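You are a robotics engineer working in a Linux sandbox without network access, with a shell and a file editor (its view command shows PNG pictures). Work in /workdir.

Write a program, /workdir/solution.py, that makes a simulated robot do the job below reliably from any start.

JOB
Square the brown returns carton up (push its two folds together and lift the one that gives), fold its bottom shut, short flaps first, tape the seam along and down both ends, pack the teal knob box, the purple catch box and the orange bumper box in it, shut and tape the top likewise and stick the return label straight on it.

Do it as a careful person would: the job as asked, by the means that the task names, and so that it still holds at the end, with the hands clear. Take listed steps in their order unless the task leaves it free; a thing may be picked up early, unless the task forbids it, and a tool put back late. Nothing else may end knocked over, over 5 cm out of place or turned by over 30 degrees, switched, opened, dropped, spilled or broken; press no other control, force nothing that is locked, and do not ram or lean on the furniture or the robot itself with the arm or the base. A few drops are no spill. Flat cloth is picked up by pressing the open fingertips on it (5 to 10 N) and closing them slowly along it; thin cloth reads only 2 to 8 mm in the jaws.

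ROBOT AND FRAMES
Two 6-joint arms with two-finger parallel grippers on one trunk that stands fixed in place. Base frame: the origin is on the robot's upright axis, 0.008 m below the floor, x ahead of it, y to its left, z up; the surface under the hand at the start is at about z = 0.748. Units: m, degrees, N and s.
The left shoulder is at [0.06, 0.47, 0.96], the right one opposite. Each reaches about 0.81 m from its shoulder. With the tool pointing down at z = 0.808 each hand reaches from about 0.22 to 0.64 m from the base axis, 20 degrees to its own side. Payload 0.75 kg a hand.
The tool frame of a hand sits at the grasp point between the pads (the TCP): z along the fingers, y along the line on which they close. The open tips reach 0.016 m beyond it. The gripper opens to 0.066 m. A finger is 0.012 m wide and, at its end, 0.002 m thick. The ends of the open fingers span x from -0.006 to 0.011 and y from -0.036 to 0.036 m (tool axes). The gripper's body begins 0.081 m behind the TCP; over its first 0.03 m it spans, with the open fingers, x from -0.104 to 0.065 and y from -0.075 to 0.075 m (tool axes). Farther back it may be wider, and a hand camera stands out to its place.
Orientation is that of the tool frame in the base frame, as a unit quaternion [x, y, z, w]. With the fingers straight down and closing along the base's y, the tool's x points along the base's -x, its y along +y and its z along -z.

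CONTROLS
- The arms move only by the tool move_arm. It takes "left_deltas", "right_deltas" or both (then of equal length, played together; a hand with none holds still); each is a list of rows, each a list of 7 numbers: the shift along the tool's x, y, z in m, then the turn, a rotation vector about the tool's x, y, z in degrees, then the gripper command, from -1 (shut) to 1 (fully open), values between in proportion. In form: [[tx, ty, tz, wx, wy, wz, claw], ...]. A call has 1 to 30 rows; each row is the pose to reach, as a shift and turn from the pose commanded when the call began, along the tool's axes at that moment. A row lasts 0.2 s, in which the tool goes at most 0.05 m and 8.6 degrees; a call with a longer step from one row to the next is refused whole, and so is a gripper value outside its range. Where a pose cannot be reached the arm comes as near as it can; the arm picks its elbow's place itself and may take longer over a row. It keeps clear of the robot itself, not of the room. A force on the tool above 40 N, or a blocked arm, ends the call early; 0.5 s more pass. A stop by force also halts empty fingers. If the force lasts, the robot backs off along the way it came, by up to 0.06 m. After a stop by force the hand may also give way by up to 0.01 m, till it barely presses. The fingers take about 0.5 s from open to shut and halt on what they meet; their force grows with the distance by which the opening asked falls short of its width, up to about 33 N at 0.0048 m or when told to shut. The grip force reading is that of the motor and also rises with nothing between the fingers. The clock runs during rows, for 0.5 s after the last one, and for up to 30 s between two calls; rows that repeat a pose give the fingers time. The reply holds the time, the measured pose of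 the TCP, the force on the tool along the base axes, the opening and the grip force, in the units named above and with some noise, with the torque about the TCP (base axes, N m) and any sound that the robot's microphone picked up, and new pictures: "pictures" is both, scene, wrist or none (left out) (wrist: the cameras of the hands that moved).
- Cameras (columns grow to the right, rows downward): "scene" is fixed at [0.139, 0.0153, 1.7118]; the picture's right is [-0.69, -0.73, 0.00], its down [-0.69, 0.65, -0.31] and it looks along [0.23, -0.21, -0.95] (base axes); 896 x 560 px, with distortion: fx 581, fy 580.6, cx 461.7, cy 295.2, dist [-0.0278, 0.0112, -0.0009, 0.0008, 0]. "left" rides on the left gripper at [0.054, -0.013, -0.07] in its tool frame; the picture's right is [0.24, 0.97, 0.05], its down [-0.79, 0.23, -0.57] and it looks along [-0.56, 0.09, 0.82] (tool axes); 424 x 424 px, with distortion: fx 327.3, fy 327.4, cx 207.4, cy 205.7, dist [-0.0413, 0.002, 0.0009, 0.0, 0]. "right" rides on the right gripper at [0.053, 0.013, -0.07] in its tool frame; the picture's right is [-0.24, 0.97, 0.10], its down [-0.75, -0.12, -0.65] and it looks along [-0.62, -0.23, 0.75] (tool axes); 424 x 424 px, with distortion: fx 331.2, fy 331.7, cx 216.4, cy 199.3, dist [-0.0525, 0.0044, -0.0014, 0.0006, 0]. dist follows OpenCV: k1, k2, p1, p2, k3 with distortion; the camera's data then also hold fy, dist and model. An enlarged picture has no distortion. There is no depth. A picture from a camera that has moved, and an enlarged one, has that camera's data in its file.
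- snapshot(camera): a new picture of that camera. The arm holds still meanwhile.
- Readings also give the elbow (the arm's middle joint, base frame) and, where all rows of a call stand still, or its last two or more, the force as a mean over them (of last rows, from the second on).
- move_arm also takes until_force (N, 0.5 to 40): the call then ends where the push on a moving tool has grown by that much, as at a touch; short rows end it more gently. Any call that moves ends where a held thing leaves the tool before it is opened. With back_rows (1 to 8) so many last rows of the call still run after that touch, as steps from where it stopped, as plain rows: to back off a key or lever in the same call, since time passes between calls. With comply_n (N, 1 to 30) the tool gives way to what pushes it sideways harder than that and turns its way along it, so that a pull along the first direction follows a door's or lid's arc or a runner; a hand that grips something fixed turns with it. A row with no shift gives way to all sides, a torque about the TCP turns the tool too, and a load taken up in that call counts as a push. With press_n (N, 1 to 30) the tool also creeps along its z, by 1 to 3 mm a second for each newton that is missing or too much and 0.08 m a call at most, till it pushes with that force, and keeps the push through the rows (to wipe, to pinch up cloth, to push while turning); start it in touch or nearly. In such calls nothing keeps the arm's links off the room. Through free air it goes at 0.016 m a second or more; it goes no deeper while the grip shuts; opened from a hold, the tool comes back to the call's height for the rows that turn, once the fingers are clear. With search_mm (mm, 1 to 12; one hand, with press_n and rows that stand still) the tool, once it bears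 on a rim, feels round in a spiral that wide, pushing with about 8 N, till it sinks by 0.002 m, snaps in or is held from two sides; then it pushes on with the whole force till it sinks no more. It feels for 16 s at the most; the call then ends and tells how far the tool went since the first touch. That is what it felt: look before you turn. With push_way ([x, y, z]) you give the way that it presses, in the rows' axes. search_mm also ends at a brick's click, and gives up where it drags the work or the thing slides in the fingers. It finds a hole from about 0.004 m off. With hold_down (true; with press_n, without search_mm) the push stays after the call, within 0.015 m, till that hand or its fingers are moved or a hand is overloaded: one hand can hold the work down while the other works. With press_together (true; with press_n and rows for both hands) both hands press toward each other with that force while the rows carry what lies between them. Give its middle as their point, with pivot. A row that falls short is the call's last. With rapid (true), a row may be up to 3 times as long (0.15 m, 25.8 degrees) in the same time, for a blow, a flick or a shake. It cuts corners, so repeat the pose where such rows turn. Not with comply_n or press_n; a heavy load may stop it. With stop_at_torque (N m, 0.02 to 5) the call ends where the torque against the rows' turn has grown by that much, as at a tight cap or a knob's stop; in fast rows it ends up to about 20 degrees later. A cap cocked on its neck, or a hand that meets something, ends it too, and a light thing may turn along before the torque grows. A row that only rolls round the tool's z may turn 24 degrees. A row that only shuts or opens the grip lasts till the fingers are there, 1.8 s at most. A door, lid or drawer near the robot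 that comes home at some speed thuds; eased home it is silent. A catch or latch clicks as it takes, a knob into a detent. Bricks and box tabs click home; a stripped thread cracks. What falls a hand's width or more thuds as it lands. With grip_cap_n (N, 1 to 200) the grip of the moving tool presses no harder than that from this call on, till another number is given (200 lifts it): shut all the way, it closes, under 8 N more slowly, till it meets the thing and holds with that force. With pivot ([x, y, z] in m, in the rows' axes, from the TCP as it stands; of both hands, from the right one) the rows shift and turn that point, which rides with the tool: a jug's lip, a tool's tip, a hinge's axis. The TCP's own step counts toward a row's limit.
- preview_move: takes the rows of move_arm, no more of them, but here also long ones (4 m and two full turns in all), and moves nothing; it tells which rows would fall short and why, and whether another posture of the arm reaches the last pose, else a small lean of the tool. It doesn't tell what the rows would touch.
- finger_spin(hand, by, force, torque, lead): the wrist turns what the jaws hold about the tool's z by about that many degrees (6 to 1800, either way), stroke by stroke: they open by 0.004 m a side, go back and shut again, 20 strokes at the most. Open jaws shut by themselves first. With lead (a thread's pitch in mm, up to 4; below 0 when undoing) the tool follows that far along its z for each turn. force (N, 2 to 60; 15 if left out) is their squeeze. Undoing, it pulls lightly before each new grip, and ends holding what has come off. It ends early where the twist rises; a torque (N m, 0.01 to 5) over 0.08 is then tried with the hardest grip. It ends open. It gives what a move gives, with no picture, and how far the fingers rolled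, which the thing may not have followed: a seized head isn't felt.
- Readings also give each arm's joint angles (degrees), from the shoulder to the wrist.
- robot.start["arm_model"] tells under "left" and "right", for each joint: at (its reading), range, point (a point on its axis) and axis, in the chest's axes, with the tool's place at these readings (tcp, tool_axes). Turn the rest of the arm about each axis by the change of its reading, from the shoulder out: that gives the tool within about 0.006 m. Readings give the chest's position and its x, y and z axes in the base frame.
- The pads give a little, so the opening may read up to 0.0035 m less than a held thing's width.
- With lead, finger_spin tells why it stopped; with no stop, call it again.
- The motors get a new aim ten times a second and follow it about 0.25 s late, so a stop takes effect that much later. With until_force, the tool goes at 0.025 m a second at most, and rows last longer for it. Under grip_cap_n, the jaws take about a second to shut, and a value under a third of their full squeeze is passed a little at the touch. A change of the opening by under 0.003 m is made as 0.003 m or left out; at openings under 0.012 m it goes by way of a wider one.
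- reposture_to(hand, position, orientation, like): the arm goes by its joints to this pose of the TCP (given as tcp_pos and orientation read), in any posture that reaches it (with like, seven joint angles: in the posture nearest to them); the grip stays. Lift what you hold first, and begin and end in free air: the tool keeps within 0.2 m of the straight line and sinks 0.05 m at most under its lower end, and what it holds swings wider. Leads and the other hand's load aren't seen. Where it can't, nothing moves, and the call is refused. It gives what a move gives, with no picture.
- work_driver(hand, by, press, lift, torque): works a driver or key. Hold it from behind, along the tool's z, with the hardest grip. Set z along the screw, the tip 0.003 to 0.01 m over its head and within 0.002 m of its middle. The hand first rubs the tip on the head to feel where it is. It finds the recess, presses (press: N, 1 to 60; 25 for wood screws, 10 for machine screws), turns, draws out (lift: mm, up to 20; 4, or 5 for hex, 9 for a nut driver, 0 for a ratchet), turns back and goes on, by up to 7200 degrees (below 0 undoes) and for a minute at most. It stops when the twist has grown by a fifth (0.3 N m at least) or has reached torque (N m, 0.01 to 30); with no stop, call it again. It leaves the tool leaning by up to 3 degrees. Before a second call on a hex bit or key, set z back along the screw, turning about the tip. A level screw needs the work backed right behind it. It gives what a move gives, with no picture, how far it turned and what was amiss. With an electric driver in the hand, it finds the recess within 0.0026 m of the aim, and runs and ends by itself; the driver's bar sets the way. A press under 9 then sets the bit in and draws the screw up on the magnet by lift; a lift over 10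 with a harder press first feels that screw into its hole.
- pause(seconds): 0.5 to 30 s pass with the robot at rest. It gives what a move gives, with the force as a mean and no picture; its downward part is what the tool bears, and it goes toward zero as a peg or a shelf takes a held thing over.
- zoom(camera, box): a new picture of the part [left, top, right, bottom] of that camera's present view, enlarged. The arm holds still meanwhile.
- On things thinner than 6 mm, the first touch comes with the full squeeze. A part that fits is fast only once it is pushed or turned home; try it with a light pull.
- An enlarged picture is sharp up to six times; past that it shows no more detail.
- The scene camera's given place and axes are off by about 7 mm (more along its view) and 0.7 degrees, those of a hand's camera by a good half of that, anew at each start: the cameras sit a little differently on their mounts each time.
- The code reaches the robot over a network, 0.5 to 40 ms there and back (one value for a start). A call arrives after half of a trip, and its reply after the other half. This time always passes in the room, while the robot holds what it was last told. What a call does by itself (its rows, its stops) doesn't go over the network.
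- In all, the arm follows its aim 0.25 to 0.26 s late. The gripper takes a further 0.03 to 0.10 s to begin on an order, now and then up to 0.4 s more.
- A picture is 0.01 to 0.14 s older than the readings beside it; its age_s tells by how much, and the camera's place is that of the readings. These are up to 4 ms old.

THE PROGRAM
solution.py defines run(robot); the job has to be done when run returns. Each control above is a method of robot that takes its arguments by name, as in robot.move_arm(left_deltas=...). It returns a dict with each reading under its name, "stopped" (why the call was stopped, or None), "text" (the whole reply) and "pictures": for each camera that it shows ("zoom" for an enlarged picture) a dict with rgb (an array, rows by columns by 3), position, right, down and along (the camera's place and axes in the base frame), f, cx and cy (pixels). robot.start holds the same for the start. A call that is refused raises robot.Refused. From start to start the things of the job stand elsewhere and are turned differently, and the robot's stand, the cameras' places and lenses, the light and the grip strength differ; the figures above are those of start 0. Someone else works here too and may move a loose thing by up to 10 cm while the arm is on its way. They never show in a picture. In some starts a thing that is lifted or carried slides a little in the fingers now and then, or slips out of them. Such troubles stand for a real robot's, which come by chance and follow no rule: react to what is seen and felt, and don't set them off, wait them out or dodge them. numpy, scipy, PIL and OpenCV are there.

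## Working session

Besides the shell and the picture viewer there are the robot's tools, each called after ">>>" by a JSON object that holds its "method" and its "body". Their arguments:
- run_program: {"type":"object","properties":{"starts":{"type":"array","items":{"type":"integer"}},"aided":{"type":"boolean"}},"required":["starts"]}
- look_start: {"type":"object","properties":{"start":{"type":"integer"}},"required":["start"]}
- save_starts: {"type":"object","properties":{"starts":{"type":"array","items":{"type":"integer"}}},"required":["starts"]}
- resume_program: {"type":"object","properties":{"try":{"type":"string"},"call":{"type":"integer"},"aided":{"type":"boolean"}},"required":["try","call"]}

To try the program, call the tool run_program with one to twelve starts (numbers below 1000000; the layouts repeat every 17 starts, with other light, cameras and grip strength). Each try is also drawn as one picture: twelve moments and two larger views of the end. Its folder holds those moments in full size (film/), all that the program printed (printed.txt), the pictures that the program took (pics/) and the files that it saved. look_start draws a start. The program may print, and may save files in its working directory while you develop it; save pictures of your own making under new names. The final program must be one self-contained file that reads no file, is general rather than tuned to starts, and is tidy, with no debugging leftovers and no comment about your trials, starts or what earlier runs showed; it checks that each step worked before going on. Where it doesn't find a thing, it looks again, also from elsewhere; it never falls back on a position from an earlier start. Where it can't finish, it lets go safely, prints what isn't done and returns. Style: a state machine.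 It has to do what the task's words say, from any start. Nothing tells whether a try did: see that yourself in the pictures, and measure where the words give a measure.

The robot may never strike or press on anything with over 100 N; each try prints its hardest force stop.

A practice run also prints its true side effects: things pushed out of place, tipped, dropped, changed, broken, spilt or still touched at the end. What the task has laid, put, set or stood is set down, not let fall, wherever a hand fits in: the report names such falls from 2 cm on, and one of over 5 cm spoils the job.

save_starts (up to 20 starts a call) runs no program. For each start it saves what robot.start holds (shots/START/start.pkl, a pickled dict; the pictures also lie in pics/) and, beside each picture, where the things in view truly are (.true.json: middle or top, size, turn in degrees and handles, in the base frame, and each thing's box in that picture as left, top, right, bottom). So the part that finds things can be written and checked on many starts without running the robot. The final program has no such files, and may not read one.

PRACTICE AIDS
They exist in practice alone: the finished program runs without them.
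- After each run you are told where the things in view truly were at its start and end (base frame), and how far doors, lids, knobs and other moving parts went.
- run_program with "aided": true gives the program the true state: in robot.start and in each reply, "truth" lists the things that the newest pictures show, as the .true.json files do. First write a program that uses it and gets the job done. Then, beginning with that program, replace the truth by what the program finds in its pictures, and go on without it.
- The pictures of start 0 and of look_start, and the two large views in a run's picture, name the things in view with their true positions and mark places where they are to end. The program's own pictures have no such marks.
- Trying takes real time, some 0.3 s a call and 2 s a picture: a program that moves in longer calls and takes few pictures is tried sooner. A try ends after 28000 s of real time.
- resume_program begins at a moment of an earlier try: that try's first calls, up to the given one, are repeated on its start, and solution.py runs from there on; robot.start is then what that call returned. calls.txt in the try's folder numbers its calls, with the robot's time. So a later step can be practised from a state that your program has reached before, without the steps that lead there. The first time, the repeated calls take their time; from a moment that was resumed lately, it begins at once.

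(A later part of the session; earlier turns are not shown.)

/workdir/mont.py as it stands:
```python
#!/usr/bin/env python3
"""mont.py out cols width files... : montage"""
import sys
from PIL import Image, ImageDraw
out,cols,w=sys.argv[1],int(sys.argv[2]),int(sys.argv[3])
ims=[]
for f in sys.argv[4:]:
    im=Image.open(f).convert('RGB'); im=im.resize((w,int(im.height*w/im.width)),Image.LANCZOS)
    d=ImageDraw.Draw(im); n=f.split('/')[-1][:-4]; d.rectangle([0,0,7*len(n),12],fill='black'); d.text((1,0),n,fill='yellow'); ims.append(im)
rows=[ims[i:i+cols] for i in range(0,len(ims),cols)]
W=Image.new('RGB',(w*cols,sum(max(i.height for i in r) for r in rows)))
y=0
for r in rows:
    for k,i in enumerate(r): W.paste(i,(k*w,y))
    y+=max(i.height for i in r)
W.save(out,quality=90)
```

View /workdir/v/a.jpg

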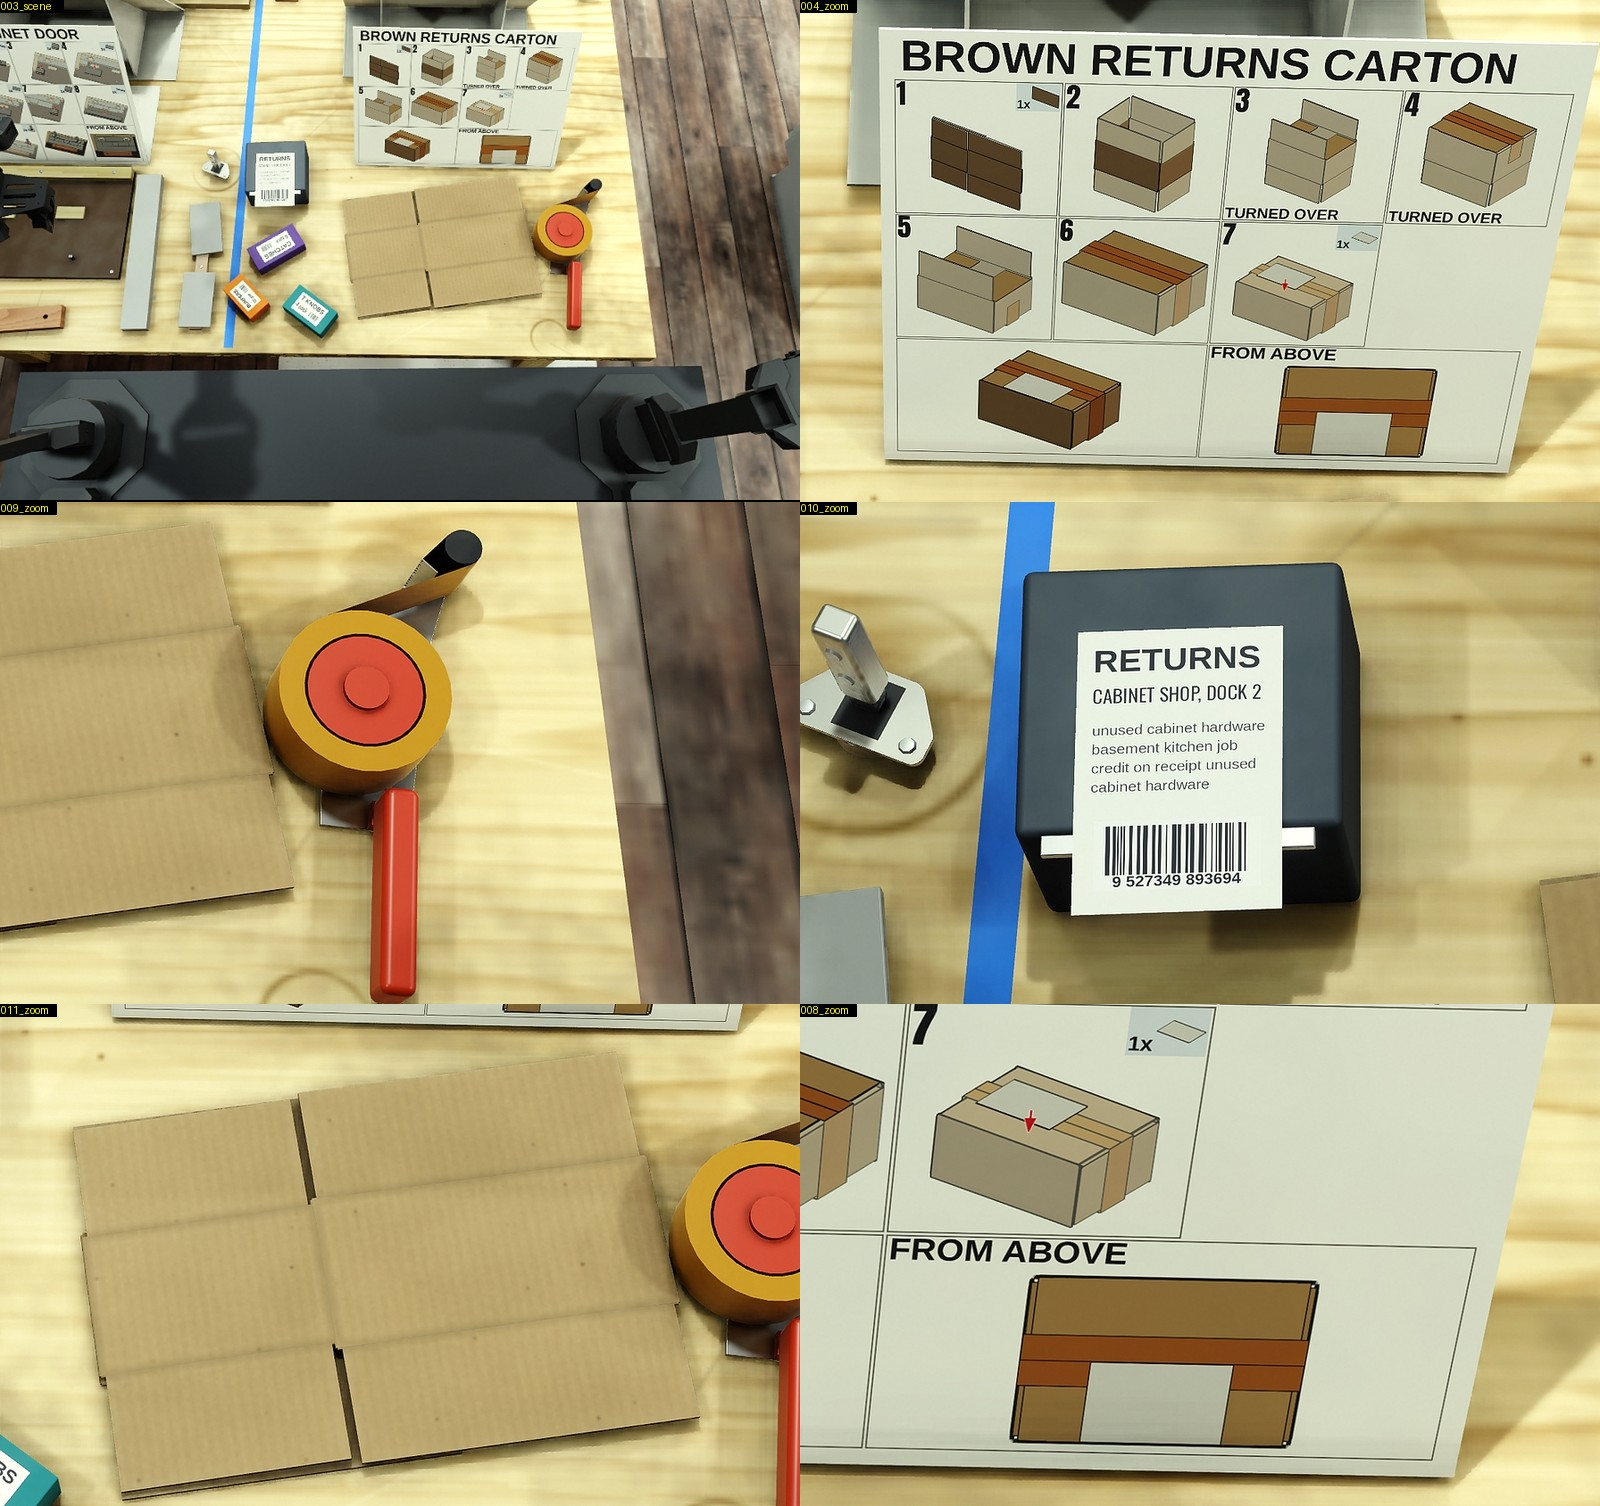

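```bash
cd /workdir; mkdir -p src exp; cat > src/dev0.py <<'EOF'
import math, time, pickle, json
import numpy as np, cv2
from scipy.spatial.transform import Rotation as Rot
X,Y,Z=np.eye(3)
np.set_printoptions(precision=3,suppress=True,linewidth=200)
def unit(v):
    v=np.asarray(v,float); return v/np.linalg.norm(v)
def rot(axis,deg): return Rot.from_rotvec(unit(axis)*math.radians(deg)).as_matrix()
def rvec(R): return Rot.from_matrix(R).as_rotvec(degrees=True)
def rmat(v): return Rot.from_rotvec(v,degrees=True).as_matrix()
def frame_zy(z,y):
    z=unit(z); y=unit(np.asarray(y,float)-z*np.dot(y,z)); return np.column_stack([np.cross(y,z),y,z])
def frame_zx(z,x):
    z=unit(z); x=unit(np.asarray(x,float)-z*np.dot(x,z)); return np.column_stack([x,np.cross(z,x),z])
def aim(az,down,roll=0):
    """fingers point to azimuth az, `down` degrees under level; roll 0 has tool x downward/backward"""
    return rot(Z,az)@rot(Y,90+down)@rot(Z,roll)
V=lambda *a: np.array(a,float)
class Bot:
    def __init__(s,robot):
        s.r=robot; s.last=robot.start; s.cmd={}; s.claw={}; s.truth={}
        s.note(robot.start)
        for h in ('left','right'):
            if h+'_tcp_pos' not in s.last: s.last=robot.pause(seconds=0.5)
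            s.cmd[h]=s.pose(h); s.claw[h]=1 if s.last[h+'_gripper_width']>0.06 else -1
    def note(s,r):
        if 'left_tcp_pos' in r: s.last=r
        if 'truth' in r: s.truth={t['name'].replace('brown returns carton','c').strip():t for t in r['truth']}
        return r
    def pose(s,h): return np.array(s.last[h+'_tcp_pos']),Rot.from_quat(s.last[h+'_orientation']).as_matrix()
    def rep(s,tag,hands):
        r=s.last
        for h in hands:
            p,R=s.pose(h); pc,Rc=s.cmd[h]
            print(f"{r['time_s']:.1f} {tag} {h[0]} p{p} e{np.round((p-pc)*1000,1)} r{np.round(rvec(R@Rc.T),1)} F{r[h+'_force']} w{r[h+'_gripper_width']} q{[round(a) for a in r[h+'_joint angles']]}")
        ex={k:v for k,v in r.items() if not k.startswith(('left_','right_','chest')) and k not in('text','pictures','truth','time_s','arm_model') and v is not None}
        if ex: print('   !!',ex)
    def jump(s,h,p,R,like=None):
        kw={'like':list(like)} if like is not None else {}
        s.note(s.r.reposture_to(hand=h,position=[float(a) for a in p],orientation=[float(a) for a in Rot.from_matrix(R).as_quat()],**kw))
        s.cmd[h]=(np.array(p,float),R); s.rep('jump',[h])
    def go(s,left=None,right=None,v=0.15,w=35,hold=0,tag='go',**kw):
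        """left/right: lists of (p,R[,claw]) of equal length"""
        P={h:([x] if isinstance(x,tuple) else list(x)) for h,x in (('left',left),('right',right)) if x is not None}
        rows={h:[] for h in P}; cur={h:(*s.cmd[h],s.claw[h]) for h in P}
        for i in range(max(len(x) for x in P.values())):
            nxt={}
            for h in P:
                t=P[h][min(i,len(P[h])-1)]
                nxt[h]=(cur[h][0] if t[0] is None else np.array(t[0],float),cur[h][1] if t[1] is None else t[1],t[2] if len(t)>2 else cur[h][2])
            n=max(max(1,math.ceil(np.linalg.norm(nxt[h][0]-cur[h][0])/(v*.2)-1e-6),math.ceil(np.linalg.norm(rvec(cur[h][1].T@nxt[h][1]))/(w*.2)-1e-6)) for h in P)
            for h in P:
                dv=rvec(cur[h][1].T@nxt[h][1])
                for k in range(1,n+1): rows[h].append((cur[h][0]+(nxt[h][0]-cur[h][0])*k/n,cur[h][1]@rmat(dv*k/n),nxt[h][2]))
            cur=nxt
        for h in P: rows[h]+=[rows[h][-1]]*hold
        N=len(next(iter(rows.values()))); pics=kw.pop('pictures',None)
        for a in range(0,N,30):
            args={}
            for h in P:
                p0,R0=s.cmd[h]
                args[h+'_deltas']=[[*map(float,R0.T@(p-p0)),*map(float,rvec(R0.T@R)),float(c)] for p,R,c in rows[h][a:a+30]]
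            if pics and a+30>=N: args['pictures']=pics
            r=s.note(s.r.move_arm(**args,**kw))
            for h in P:
                p,R,c=rows[h][a:a+30][-1]; s.cmd[h]=(p,R); s.claw[h]=c
            s.rep(tag,P)
            if r['stopped']:
                for h in P: s.cmd[h]=s.pose(h)
                break
        return r
    def snap(s,c='scene'): return s.note(s.r.snapshot(camera=c))['pictures'][c]
    def zoom_at(s,p,half=0.25):
        c=s.scene; d=np.array(p)-c['position']; z=d@c['along']; u=c['cx']+c['f']*(d@c['right'])/z; v=c['cy']+c['f']*(d@c['down'])/z; k=c['f']*half/z
        return s.note(s.r.zoom(camera='scene',box=[int(max(0,u-k)),int(max(0,v-k*.625)),int(min(895,u+k)),int(min(559,v+k*.625))]))['pictures']['zoom']
    def tell(s,*names):
        o=[]
        for k,t in s.truth.items():
            if 'now' in t: o.append(''.join(w[0] for w in k.split()[1:]).upper()+('(back)' if 'back' in k else '')+f"={t['now']}")
            elif k=='c' or any(n in k for n in names): print('   T',k,{a:b for a,b in t.items() if a not in('name','box')})
        if o: print('   T',' '.join(o))
EOF
cat > mk.sh <<'EOF'
#!/bin/bash
cat src/dev0.py "$@" > solution.py
EOF
chmod +x mk.sh
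cat > exp/e1.py <<'EOF'
def run(robot):
    t0=time.time()
    b=Bot(robot); b.scene=robot.start['pictures']['scene']
    g=V(0.453,-0.522,0.762)
    def look(tgt,az,down,dist,roll=0):
        R=aim(az,down,roll); cam=V(0.053,0.013,-0.07); al=V(-0.62,-0.23,0.75)
        p=tgt-R@(cam+al*dist)
        b.go(right=(p,R),pictures='wrist'); b.tell('gun'); print('real',time.time()-t0)
    look(g,0,128,0.36)
    b.r.zoom(camera='right',box=[60,20,380,400])
    look(g+V(0.11,0,0),0,128,0.2)
    b.r.zoom(camera='right',box=[100,80,330,320])
    look(g+V(0.11,0,0),-60,85,0.2)
    b.r.zoom(camera='right',box=[100,80,330,320])
    look(g+V(0.11,0,0),70,85,0.2)
    b.r.zoom(camera='right',box=[100,80,330,320])
    look(g+V(-0.05,0,0),80,85,0.22)
    b.r.zoom(camera='right',box=[70,60,360,340])
    b.go(right=(V(0.3,-0.2,1.05),aim(0,90)))
    b.go(right=(V(0.3,-0.1,1.05),aim(0,90)),hold=3)
    b.zoom_at(g,0.2); b.tell('gun')
    b.jump('right',V(0.3,-0.1,1.05),aim(0,90))
    print('real',time.time()-t0)
EOF
./mk.sh exp/e1.py
```

```text
(no output)
```

>>> {"method": "run_program", "body": {"starts": [1], "aided": true}}

```text
start 1: the program ran to its end; ended at 20 s after 14 calls; force stops 0; side effects: none; picture: runs/003_start1/film.png
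truly, at the start (base frame, m): brown returns carton middle [0.461, -0.157, 0.735], turned -94.0 degrees; teal knob box middle [0.489, 0.078, 0.751], turned -168.0 degrees; brown returns carton inside top [0.416, -0.154, 0.811], turned -94.0 degrees; purple catch box middle [0.43, 0.146, 0.75], turned -5.0 degrees; orange bumper box middle [0.489, -0.01, 0.748], turned -168.0 degrees; return label middle [0.6, 0.065, 0.808], turned -94.0 degrees; brown returns carton front bottom flap middle [0.372, -0.152, 0.735], turned to 0.0 degrees (shut 90.0, open 0.0); brown returns carton left bottom flap middle [0.378, -0.117, 0.741], turned to 0.0 degrees (shut 90.0, open 0.0); brown returns carton back bottom flap middle [0.363, -0.301, 0.744], turned to 0.0 degrees (shut 90.0, open 0.0); brown returns carton left wall middle [0.463, -0.122, 0.741], turned to 2.0 degrees (shut 90.0, open 0.0); brown returns carton back wall middle [0.452, -0.307, 0.744], turned to 178.0 degrees (shut 90.0, open 0.0); brown returns carton front top flap middle [0.55, -0.163, 0.735], turned to 0.0 degrees (shut 90.0, open 0.0); brown returns carton left top flap middle [0.548, -0.127, 0.741], turned to 0.0 degrees (shut 90.0, open 0.0); brown returns carton back top flap middle [0.54, -0.312, 0.744], turned to 0.0 degrees (shut 90.0, open 0.0); door panel middle [0.401, 0.247, 0.748], turned -4.0 degrees; red tape gun middle [0.453, -0.522, 0.762], turned 0.0 degrees
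truly, at the end (base frame, m): brown returns carton middle [0.461, -0.157, 0.735], turned -94.0 degrees; teal knob box middle [0.489, 0.078, 0.751], turned -168.0 degrees; brown returns carton inside top [0.416, -0.154, 0.811], turned -94.0 degrees; purple catch box middle [0.43, 0.146, 0.75], turned -5.0 degrees; orange bumper box middle [0.489, -0.01, 0.748], turned -168.0 degrees; return label middle [0.6, 0.065, 0.808], turned -94.0 degrees; brown returns carton left bottom flap middle [0.378, -0.117, 0.741], turned to 0.0 degrees (shut 90.0, open 0.0); brown returns carton front bottom flap middle [0.372, -0.152, 0.735], turned to 0.0 degrees (shut 90.0, open 0.0); brown returns carton left wall middle [0.463, -0.122, 0.741], turned to 2.0 degrees (shut 90.0, open 0.0); brown returns carton back bottom flap middle [0.363, -0.301, 0.744], turned to 0.0 degrees (shut 90.0, open 0.0); door panel middle [0.401, 0.247, 0.748], turned -4.0 degrees; brown returns carton left top flap middle [0.548, -0.127, 0.741], turned to 0.0 degrees (shut 90.0, open 0.0); brown returns carton back wall middle [0.452, -0.307, 0.744], turned to 178.0 degrees (shut 90.0, open 0.0); brown returns carton front top flap middle [0.55, -0.163, 0.735], turned to 0.0 degrees (shut 90.0, open 0.0); door panel middle [0.537, 0.239, 0.748], turned -4.0 degrees; brown returns carton back top flap middle [0.54, -0.312, 0.744], turned to 0.0 degrees (shut 90.0, open 0.0)
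truly, parts that move: brown returns carton front bottom flap turns from 90 (shut) to 0 (open) degrees: 0 at the start, 0 to 0 on the way, 0 at the end; brown returns carton left bottom flap turns from 90 (shut) to 0 (open) degrees: 0 at the start, 0 to 0 on the way, 0 at the end; brown returns carton back bottom flap turns from 90 (shut) to 0 (open) degrees: 0 at the start, 0 to 0 on the way, 0 at the end; brown returns carton left wall turns from 90 (shut) to 0 (open) degrees: 2 at the start, 2 to 2 on the way, 2 at the end; brown returns carton back wall turns from 90 (shut) to 0 (open) degrees: 178 at the start, 178 to 178 on the way, 178 at the end; brown returns carton front top flap turns from 90 (shut) to 0 (open) degrees: 0 at the start, 0 to 0 on the way, 0 at the end; brown returns carton left top flap turns from 90 (shut) to 0 (open) degrees: 0 at the start, 0 to 0 on the way, 0 at the end; brown returns carton back top flap turns from 90 (shut) to 0 (open) degrees: 0 at the start, 0 to 0 on the way, 0 at the end
26, 0, 90, -4, 62, 70]
   !! {"right joints allow a turn about the tool's z of": [100.0, -240.0]}
   T c {'centre': [0.461, -0.157, 0.735], 'size': [0.22, 0.101, 0.004], 'yaw': -94.0, 'tilt': 0, 'foot_top_z': [0.733, 0.736]}
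   T red tape gun {'centre': [0.453, -0.522, 0.762], 'size': [0.307, 0.125, 0.058], 'yaw': 0.0, 'tilt': 0, 'foot_top_z': [0.733, 0.791], 'handles': [[0.36, -0.539, 0.762]]}
   T RTF=-0.0 BTF(back)=0.0 RW=2.0 BW(back)=178.0 BBF(back)=0.0 FTF=0.0 LTF=0.0 LW=2.0
real 6.4786810874938965
11.4 go r p[ 0.467 -0.565  0.871] e[-38.1  18.6  35.5] r[ 1.  -0.6 -0.1] F[-4.9, 1.1, -2.2] w0.066 q[-16, 20, 0, 101, 7, 59, -90]
   !! {"right joints allow a turn about the tool's z of": [260.0, -80.0]}
   T c {'centre': [0.461, -0.157, 0.735], 'size': [0.22, 0.101, 0.004], 'yaw': -94.0, 'tilt': 0, 'foot_top_z': [0.733, 0.736]}
   T red tape gun {'centre': [0.453, -0.522, 0.762], 'size': [0.307, 0.125, 0.058], 'yaw': 0.0, 'tilt': 0, 'foot_top_z': [0.733, 0.791], 'handles': [[0.36, -0.539, 0.762]]}
   T RW=2.0 RTF=-0.0 BW(back)=178.0 BTF(back)=0.0 BBF(back)=0.0 LBF=0.0 FBF=0.0 LW=2.0
real 10.441656589508057
13.3 go r p[ 0.318 -0.587  0.886] e[-32.   18.6  36.4] r[ 1.4 -0.7 -0.1] F[8.5, -3.2, -1.1] w0.066 q[-29, -2, 0, 129, 8, 55, -113]
   !! {"right joints allow a turn about the tool's z of": [280.0, -60.0]}
   T c {'centre': [0.461, -0.157, 0.735], 'size': [0.22, 0.101, 0.004], 'yaw': -94.0, 'tilt': 0, 'foot_top_z': [0.733, 0.736]}
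   T red tape gun {'centre': [0.453, -0.522, 0.762], 'size': [0.307, 0.125, 0.058], 'yaw': 0.0, 'tilt': 0, 'foot_top_z': [0.733, 0.791], 'handles': [[0.36, -0.539, 0.762]]}
   T RBF=-0.0 RW=2.0 BBF(back)=0.0 BW(back)=178.0 RTF=-0.0 BTF(back)=0.0 LBF=0.0 FBF=0.0
real 12.571184158325195
17.1 go r p[ 0.26  -0.186  1.087] e[-39.6  14.1  37.4] r[-0.1 -1.3  0.3] F[-5.1, -6.4, -5.9] w0.066 q[55, -2, 0, 88, -1, 94, 55]
   !! {"right joints allow a turn about the tool's z of": [120.0, -230.0]}
19.0 go r p[ 0.261 -0.086  1.086] e[-38.8  13.8  36.3] r[-0.1 -1.4  0.1] F[-6.2, -10.5, -7.4] w0.066 q[63, 15, 0, 65, -1, 100, 62]
   !! {"right joints allow a turn about the tool's z of": [110.0, -230.0]}
   T c {'centre': [0.461, -0.157, 0.735], 'size': [0.22, 0.101, 0.004], 'yaw': -94.0, 'tilt': 0, 'foot_top_z': [0.733, 0.736]}
   T LBF=0.0 FBF=0.0 LW=2.0 BBF(back)=0.0 RBF=-0.0 BW(back)=178.0 LTF=0.0
19.9 jump r p[ 0.301 -0.101  1.049] e[ 0.6 -0.6 -1.1] r[-0.5  0.  -0.1] F[1.9, 1.1, 5.3] w0.066 q[57, 17, 0, 70, 0, 94, 57]
real 18.83305549621582
```

```bash
cd /workdir; R=$(ls -d runs/* | tail -1); cat $R/printed.txt; ./mont.py v/a.jpg 3 640 $R/pics/*zoom.png
```

```text
2.4 go r p[ 0.439 -0.449  1.022] e[-3.5  3.2 -2.7] r[ 0.8 -1.  -0.3] F[-13.1, -1.0, -4.9] w0.066 q[2, 29, 0, 63, 2, 125, 3]
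   !! {'right hand out of reach, approached as far as the arm can': 'row 9 (row 9: joint 5 at its end (1 is at the shoulder); short by 0.004 m and 1.0 degrees)', "right joints allow a turn about the tool's z of": [170.0, -170.0]}
   T c {'centre': [0.461, -0.157, 0.735], 'size': [0.22, 0.101, 0.004], 'yaw': -94.0, 'tilt': 0, 'foot_top_z': [0.733, 0.736]}
   T red tape gun {'centre': [0.453, -0.522, 0.762], 'size': [0.307, 0.125, 0.058], 'yaw': 0.0, 'tilt': 0, 'foot_top_z': [0.733, 0.791], 'handles': [[0.36, -0.539, 0.762]]}
   T BW(back)=178.0 BBF(back)=0.0 BTF(back)=0.0 LBF=0.0 FBF=0.0 LW=2.0 FTF=0.0
real 2.0452539920806885
4.1 go r p[ 0.525 -0.47   0.907] e[-31.4  18.9  38.5] r[ 0.6 -1.9  0. ] F[-27.2, 0.8, -5.6] w0.066 q[0, 56, 0, 35, 0, 125, 0]
   !! {'right hand out of reach, approached as far as the arm can': 'row 6 (row 6: joint 5 at its end (1 is at the shoulder); short by 0.028 m and 0.0 degrees)', "right joints allow a turn about the tool's z of": [170.0, -170.0]}
   T c {'centre': [0.461, -0.157, 0.735], 'size': [0.22, 0.101, 0.004], 'yaw': -94.0, 'tilt': 0, 'foot_top_z': [0.733, 0.736]}
   T red tape gun {'centre': [0.453, -0.522, 0.762], 'size': [0.307, 0.125, 0.058], 'yaw': 0.0, 'tilt': 0, 'foot_top_z': [0.733, 0.791], 'handles': [[0.36, -0.539, 0.762]]}
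   T RTF=-0.0 RW=2.0 BTF(back)=0.0 BW(back)=178.0 RBF=-0.0 BBF(back)=0.0 FTF=0.0
real 3.9325058460235596
6.9 go r p[ 0.518 -0.421  0.87 ] e[-34.7  16.9  34.6] r[0.9 0.2 0.1] F[12.0, 1.8, -0.9] w0.066 q[8, 26, 0, 90, -4, 62, 70]
   !! {"right joints allow a turn about the tool's z of": [100.0, -240.0]}
   T c {'centre': [0.461, -0.157, 0.735], 'size': [0.22, 0.101, 0.004], 'yaw': -94.0, 'tilt': 0, 'foot_top_z': [0.733, 0.736]}
   T red tape gun {'centre': [0.453, -0.522, 0.762], 'size': [0.307, 0.125, 0.058], 'yaw': 0.0, 'tilt': 0, 'foot_top_z': [0.733, 0.791], 'handles': [[0.36, -0.539, 0.762]]}
   T RTF=-0.0 BTF(back)=0.0 RW=2.0 BW(back)=178.0 BBF(back)=0.0 FTF=0.0 LTF=0.0 LW=2.0
real 6.4786810874938965
11.4 go r p[ 0.467 -0.565  0.871] e[-38.1  18.6  35.5] r[ 1.  -0.6 -0.1] F[-4.9, 1.1, -2.2] w0.066 q[-16, 20, 0, 101, 7, 59, -90]
   !! {"right joints allow a turn about the tool's z of": [260.0, -80.0]}
   T c {'centre': [0.461, -0.157, 0.735], 'size': [0.22, 0.101, 0.004], 'yaw': -94.0, 'tilt': 0, 'foot_top_z': [0.733, 0.736]}
   T red tape gun {'centre': [0.453, -0.522, 0.762], 'size': [0.307, 0.125, 0.058], 'yaw': 0.0, 'tilt': 0, 'foot_top_z': [0.733, 0.791], 'handles': [[0.36, -0.539, 0.762]]}
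   T RW=2.0 RTF=-0.0 BW(back)=178.0 BTF(back)=0.0 BBF(back)=0.0 LBF=0.0 FBF=0.0 LW=2.0
real 10.441656589508057
13.3 go r p[ 0.318 -0.587  0.886] e[-32.   18.6  36.4] r[ 1.4 -0.7 -0.1] F[8.5, -3.2, -1.1] w0.066 q[-29, -2, 0, 129, 8, 55, -113]
   !! {"right joints allow a turn about the tool's z of": [280.0, -60.0]}
   T c {'centre': [0.461, -0.157, 0.735], 'size': [0.22, 0.101, 0.004], 'yaw': -94.0, 'tilt': 0, 'foot_top_z': [0.733, 0.736]}
   T red tape gun {'centre': [0.453, -0.522, 0.762], 'size': [0.307, 0.125, 0.058], 'yaw': 0.0, 'tilt': 0, 'foot_top_z': [0.733, 0.791], 'handles': [[0.36, -0.539, 0.762]]}
   T RBF=-0.0 RW=2.0 BBF(back)=0.0 BW(back)=178.0 RTF=-0.0 BTF(back)=0.0 LBF=0.0 FBF=0.0
real 12.571184158325195
17.1 go r p[ 0.26  -0.186  1.087] e[-39.6  14.1  37.4] r[-0.1 -1.3  0.3] F[-5.1, -6.4, -5.9] w0.066 q[55, -2, 0, 88, -1, 94, 55]
   !! {"right joints allow a turn about the tool's z of": [120.0, -230.0]}
19.0 go r p[ 0.261 -0.086  1.086] e[-38.8  13.8  36.3] r[-0.1 -1.4  0.1] F[-6.2, -10.5, -7.4] w0.066 q[63, 15, 0, 65, -1, 100, 62]
   !! {"right joints allow a turn about the tool's z of": [110.0, -230.0]}
   T c {'centre': [0.461, -0.157, 0.735], 'size': [0.22, 0.101, 0.004], 'yaw': -94.0, 'tilt': 0, 'foot_top_z': [0.733, 0.736]}
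   T LBF=0.0 FBF=0.0 LW=2.0 BBF(back)=0.0 RBF=-0.0 BW(back)=178.0 LTF=0.0
19.9 jump r p[ 0.301 -0.101  1.049] e[ 0.6 -0.6 -1.1] r[-0.5  0.  -0.1] F[1.9, 1.1, 5.3] w0.066 q[57, 17, 0, 70, 0, 94, 57]
real 18.83305549621582
```

View /workdir/v/a.jpg

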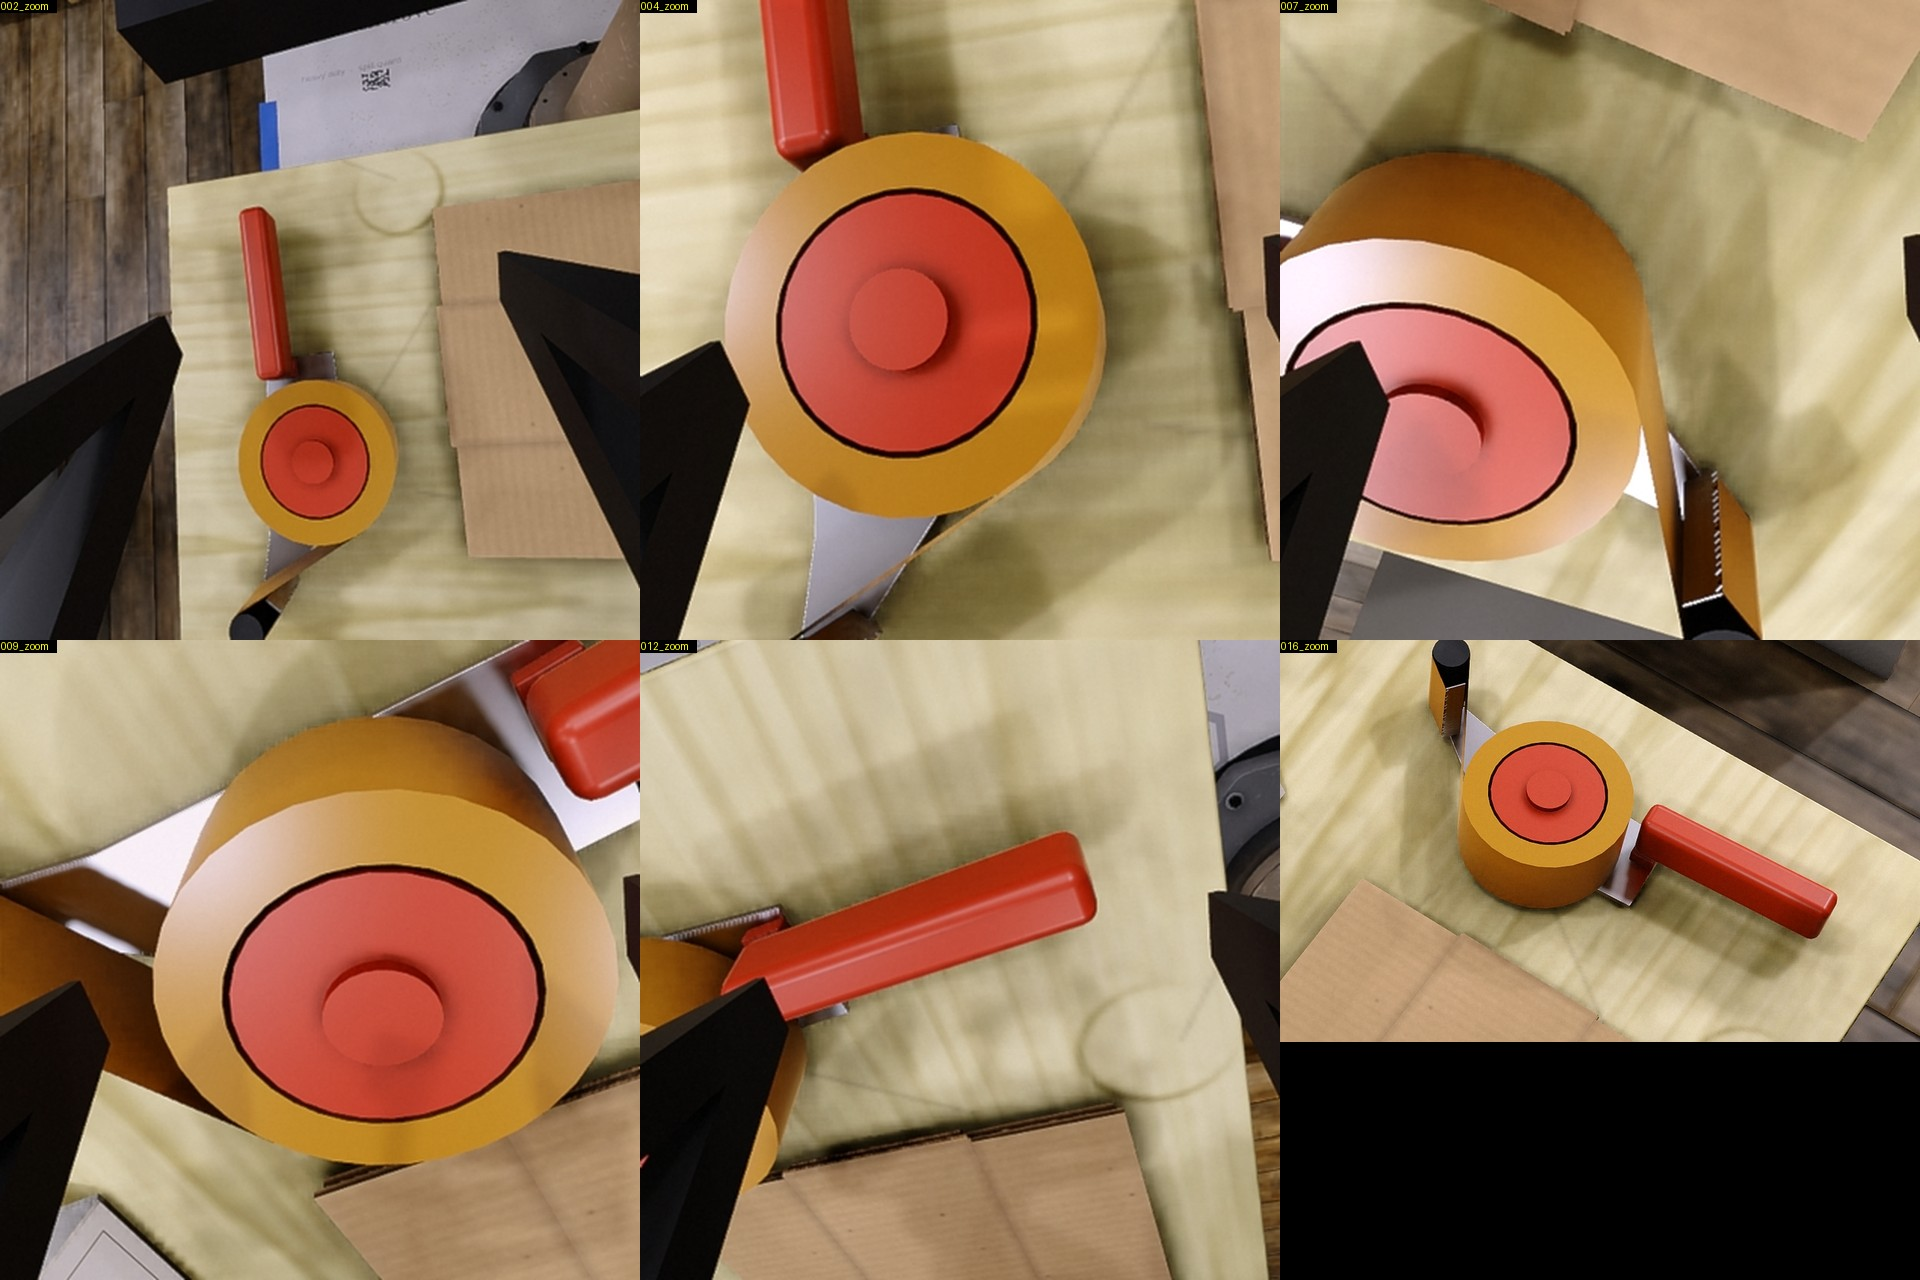

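```bash
cd /workdir; python3 - <<'EOF'
s=open('src/dev0.py').read()
s=s.replace("class Bot:",'''_log=open('log.txt','w')
def print(*a):
    _log.write(' '.join(str(x) for x in a)+'\\n'); _log.flush()
SH={'left':V(0.06,0.47,0.96),'right':V(0.06,-0.47,0.96)}
LO=V(-175,-104,2,-175,-105,-175); HI=V(175,70,178,175,126,175)
UP=math.hypot(0.05955,0.3); UA=math.degrees(math.atan2(0.05955,0.3))
def toq(h,j):
    s=1 if h=='right' else -1
    return V(s*j[0],j[1],j[3],s*j[4],j[5],s*j[6])
def fromq(h,q):
    s=1 if h=='right' else -1
    return [float(a) for a in (s*q[0],q[1],0,q[2],s*q[3],q[4],s*q[5])]
def fk(h,q):
    A=rot(Z,q[0]); e=SH[h]+A@rot(Y,q[1])@V(0.05955,0,0.3); F=A@rot(Y,q[1]+q[2]-90); w=e+0.3*F[:,0]
    R=F@rot(X,q[3])@rot(Y,q[4])@rot(X,q[5])@rot(Y,90)
    return w+0.1997*R[:,2],R
def ik(h,p,R,flip=False):
    w=p-0.1997*R[:,2]-SH[h]; yaw=math.degrees(math.atan2(w[1],w[0])); r=math.hypot(w[0],w[1]); d=math.hypot(r,w[2])
    if d>UP+0.3: return None
    a=math.degrees(math.acos((UP*UP+d*d-0.09)/(2*UP*d))); el=math.degrees(math.acos((UP*UP+0.09-d*d)/(2*UP*0.3)))
    q2=math.degrees(math.atan2(r,w[2]))-a-UA; q3=180-el+UA
    M=(rot(Z,yaw)@rot(Y,q2+q3-90)).T@R@rot(Y,-90)
    q5=math.degrees(math.acos(np.clip(M[0,0],-1,1))); q4=math.degrees(math.atan2(M[1,0],-M[2,0])); q6=math.degrees(math.atan2(M[0,1],M[0,2]))
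    if flip: q4,q5,q6=(q4+360)%360-180,-q5,(q6+360)%360-180
    return V(yaw,q2,q3,q4,q5,q6)
class Bot:''')
s=s.replace("'chest')) and","'chest')) and 'allow' not in k and")
open('src/dev0.py','w').write(s)
EOF
cd src; python3 -c "
from dev0 import *
import builtins,pickle
for s in (0,10):
  d=pickle.load(open(f'../shots/{s}/start.pkl','rb'))
  for h in SH:
    q=toq(h,d['arm_model'][h]['at']); p,R=fk(h,q); builtins.print(q,p-d[h+'_tcp_pos'],rvec(R.T@Rot.from_quat(d[h+'_orientation']).as_matrix()),ik(h,p,R))
builtins.print(ik('right',V(0.452,-0.27,0.755),aim(92,50,90)),ik('right',V(0.452,-0.27,0.755),aim(92,50,-90)),ik('right',V(0.45,-0.1,0.9),aim(92,50,90)),ik('left',V(0.44,0.12,0.755),aim(-88,42,0)))
"; cd ..
cat > exp/e2.py <<'EOF'
def run(robot):
    b=Bot(robot); b.scene=robot.start['pictures']['scene']
    c=V(0.443,0.002,0.743); u=rot(Z,-88)@X; A=c-0.11*u; C=c+0.26*u
    RL=aim(-88,50,0); RR=aim(92,65,90)
    b.go(left=(A-0.03*u+0.12*Z,RL,1),right=(C+0.02*u+0.12*Z,RR,-0.4),hold=1,pictures='both'); b.tell('gun')
    b.zoom_at(C,0.25);b.zoom_at(A,0.25)
EOF
./mk.sh exp/e2.py
cat > last.sh <<'EOF'
#!/bin/bash
# last.sh [cols width glob]
R=$(ls -d runs/* | tail -1); echo $R; cat $R/log.txt | cut -c1-230
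if [ -n "$1" ]; then c=$1; w=$2; shift; shift; F=""; for g in "$@"; do F="$F $(ls $R/pics/$g)"; done; ./mont.py v/a.jpg $c $w $F; fi
EOF
chmod +x last.sh
```

```text
[-54.42  27.82  61.75  -0.02  91.55 -54.09] [-0.  0.  0.] [-0.02  -0.098  0.013] [-54.42  27.82  61.75  -0.02  91.55 -54.09]
[38.14 -3.26 93.5   0.11 90.61 38.04] [-0.  0. -0.] [-0.095 -0.049  0.1  ] [38.14 -3.26 93.5   0.11 90.61 38.04]
[39.82 22.45 75.51  0.21 83.41 39.59] [0. 0. 0.] [-0.027 -0.156 -0.025] [39.82 22.45 75.51  0.21 83.41 39.59]
[50.42  7.81 81.45  0.03 91.64 50.15] [-0. -0.  0.] [ 0.014 -0.025  0.042] [50.42  7.81 81.45  0.03 91.64 50.15]
[ 10.253  38.849 107.013  60.937  46.699 -40.26 ] [ 10.253  38.849 107.013  60.937  46.699 139.74 ] [31.497 29.012 88.913 46.624 50.328  2.401] [-28.284  44.261 100.379 -82.754  40.308 129.421]
```

>>> {"method": "run_program", "body": {"starts": [2], "aided": true}}

```text
start 2: the program ran to its end; ended at 4 s after 3 calls; force stops 0; side effects: none; picture: runs/004_start2/film.png
truly, at the start (base frame, m): brown returns carton middle [0.443, 0.002, 0.745], turned -88.0 degrees; teal knob box middle [0.247, 0.131, 0.761], turned -127.0 degrees; brown returns carton inside top [0.398, 0.0, 0.822], turned -88.0 degrees; purple catch box middle [0.381, 0.179, 0.76], turned -142.0 degrees; orange bumper box middle [0.232, 0.265, 0.758], turned 21.0 degrees; return label middle [0.503, 0.23, 0.818], turned -66.0 degrees; door panel middle [0.395, 0.372, 0.758], turned 7.0 degrees; brown returns carton back bottom flap middle [0.359, -0.151, 0.754], turned to 0.0 degrees (shut 90.0, open 0.0); label feeder middle [0.527, 0.24, 0.781], turned -66.0 degrees; press-in hinge middle [0.521, 0.408, 0.779], turned -41.0 degrees; brown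 returns carton front bottom flap middle [0.354, -0.001, 0.745], turned to 0.0 degrees (shut 90.0, open 0.0); brown returns carton back wall middle [0.448, -0.148, 0.754], turned to 178.0 degrees (shut 90.0, open 0.0); brown returns carton left bottom flap middle [0.357, 0.034, 0.752], turned to 0.0 degrees (shut 90.0, open 0.0); door panel middle [0.252, 0.357, 0.758], turned 10.0 degrees; plain stile middle [0.342, 0.469, 0.753], turned -172.0 degrees; brown returns carton left wall middle [0.441, 0.037, 0.752], turned to 2.0 degrees (shut 90.0, open 0.0)
truly, at the end (base frame, m): brown returns carton middle [0.443, 0.002, 0.745], turned -88.0 degrees; teal knob box middle [0.247, 0.131, 0.761], turned -127.0 degrees; brown returns carton inside top [0.398, 0.0, 0.822], turned -88.0 degrees; purple catch box middle [0.381, 0.179, 0.76], turned -142.0 degrees; orange bumper box middle [0.232, 0.265, 0.758], turned 21.0 degrees; return label middle [0.503, 0.23, 0.818], turned -66.0 degrees; brown returns carton right wall middle [0.449, -0.184, 0.748], turned to 2.0 degrees (shut 90.0, open 0.0); brown returns carton left wall middle [0.441, 0.037, 0.752], turned to 2.0 degrees (shut 90.0, open 0.0); label feeder middle [0.527, 0.24, 0.781], turned -66.0 degrees; brown returns carton back wall middle [0.448, -0.148, 0.754], turned to 178.0 degrees (shut 90.0, open 0.0); brown returns carton right top flap middle [0.534, -0.18, 0.748], turned to -0.0 degrees (shut 90.0, open 0.0); brown returns carton left bottom flap middle [0.357, 0.034, 0.752], turned to 0.0 degrees (shut 90.0, open 0.0); brown returns carton right bottom flap middle [0.364, -0.186, 0.748], turned to -0.0 degrees (shut 90.0, open 0.0); brown returns carton left top flap middle [0.526, 0.04, 0.752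], turned to 0.0 degrees (shut 90.0, open 0.0); red tape gun middle [0.47, -0.429, 0.772], turned 14.0 degrees; brown returns carton back top flap middle [0.536, -0.145, 0.754], turned to 0.0 degrees (shut 90.0, open 0.0)
truly, parts that move: brown returns carton back bottom flap turns from 90 (shut) to 0 (open) degrees: 0 at the start, 0 to 0 on the way, 0 at the end; brown returns carton front bottom flap turns from 90 (shut) to 0 (open) degrees: 0 at the start, 0 to 0 on the way, 0 at the end; brown returns carton back wall turns from 90 (shut) to 0 (open) degrees: 178 at the start, 178 to 178 on the way, 178 at the end; brown returns carton left bottom flap turns from 90 (shut) to 0 (open) degrees: 0 at the start, 0 to 0 on the way, 0 at the end; brown returns carton left wall turns from 90 (shut) to 0 (open) degrees: 2 at the start, 2 to 2 on the way, 2 at the end; brown returns carton right wall turns from 90 (shut) to 0 (open) degrees: 2 at the start, 2 to 2 on the way, 2 at the end; brown returns carton right top flap turns from 90 (shut) to 0 (open) degrees: -0 at the start, -0 to -0 on the way, -0 at the end; brown returns carton right bottom flap turns from 90 (shut) to 0 (open) degrees: -0 at the start, -0 to -0 on the way, -0 at the end
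```

```bash
cd /workdir; ./last.sh 2 700 '00[1-9]_zoom.png' '001_[lr]*.png'
```

```text
runs/004_start2
3.6 go l p[0.438 0.145 0.864] e[0.2 3.  0.6] r[ 0.3 -0.2  0.2] F[-8.2, 4.2, 1.6] w0.066 q[28, 26, 0, 102, 54, 43, -98]
3.6 go r p[ 0.453 -0.276  0.869] e[0.4 2.2 5.7] r[ 0.5 -0.3 -0.2] F[0.4, 0.1, 3.5] w0.0193 q[15, 21, 0, 104, 31, 53, -5]
   T c {'centre': [0.443, 0.002, 0.745], 'size': [0.22, 0.101, 0.004], 'yaw': -88.0, 'tilt': 0, 'foot_top_z': [0.743, 0.747]}
   T red tape gun {'centre': [0.47, -0.429, 0.772], 'size': [0.307, 0.125, 0.058], 'yaw': 14.0, 'tilt': 0, 'foot_top_z': [0.743, 0.801], 'handles': [[0.383, -0.469, 0.772]]}
   T RW=2.0 LW=2.0 BW(back)=178.0 RTF=-0.0 LBF=0.0 RBF=-0.0 LTF=0.0 BTF(back)=0.0
```

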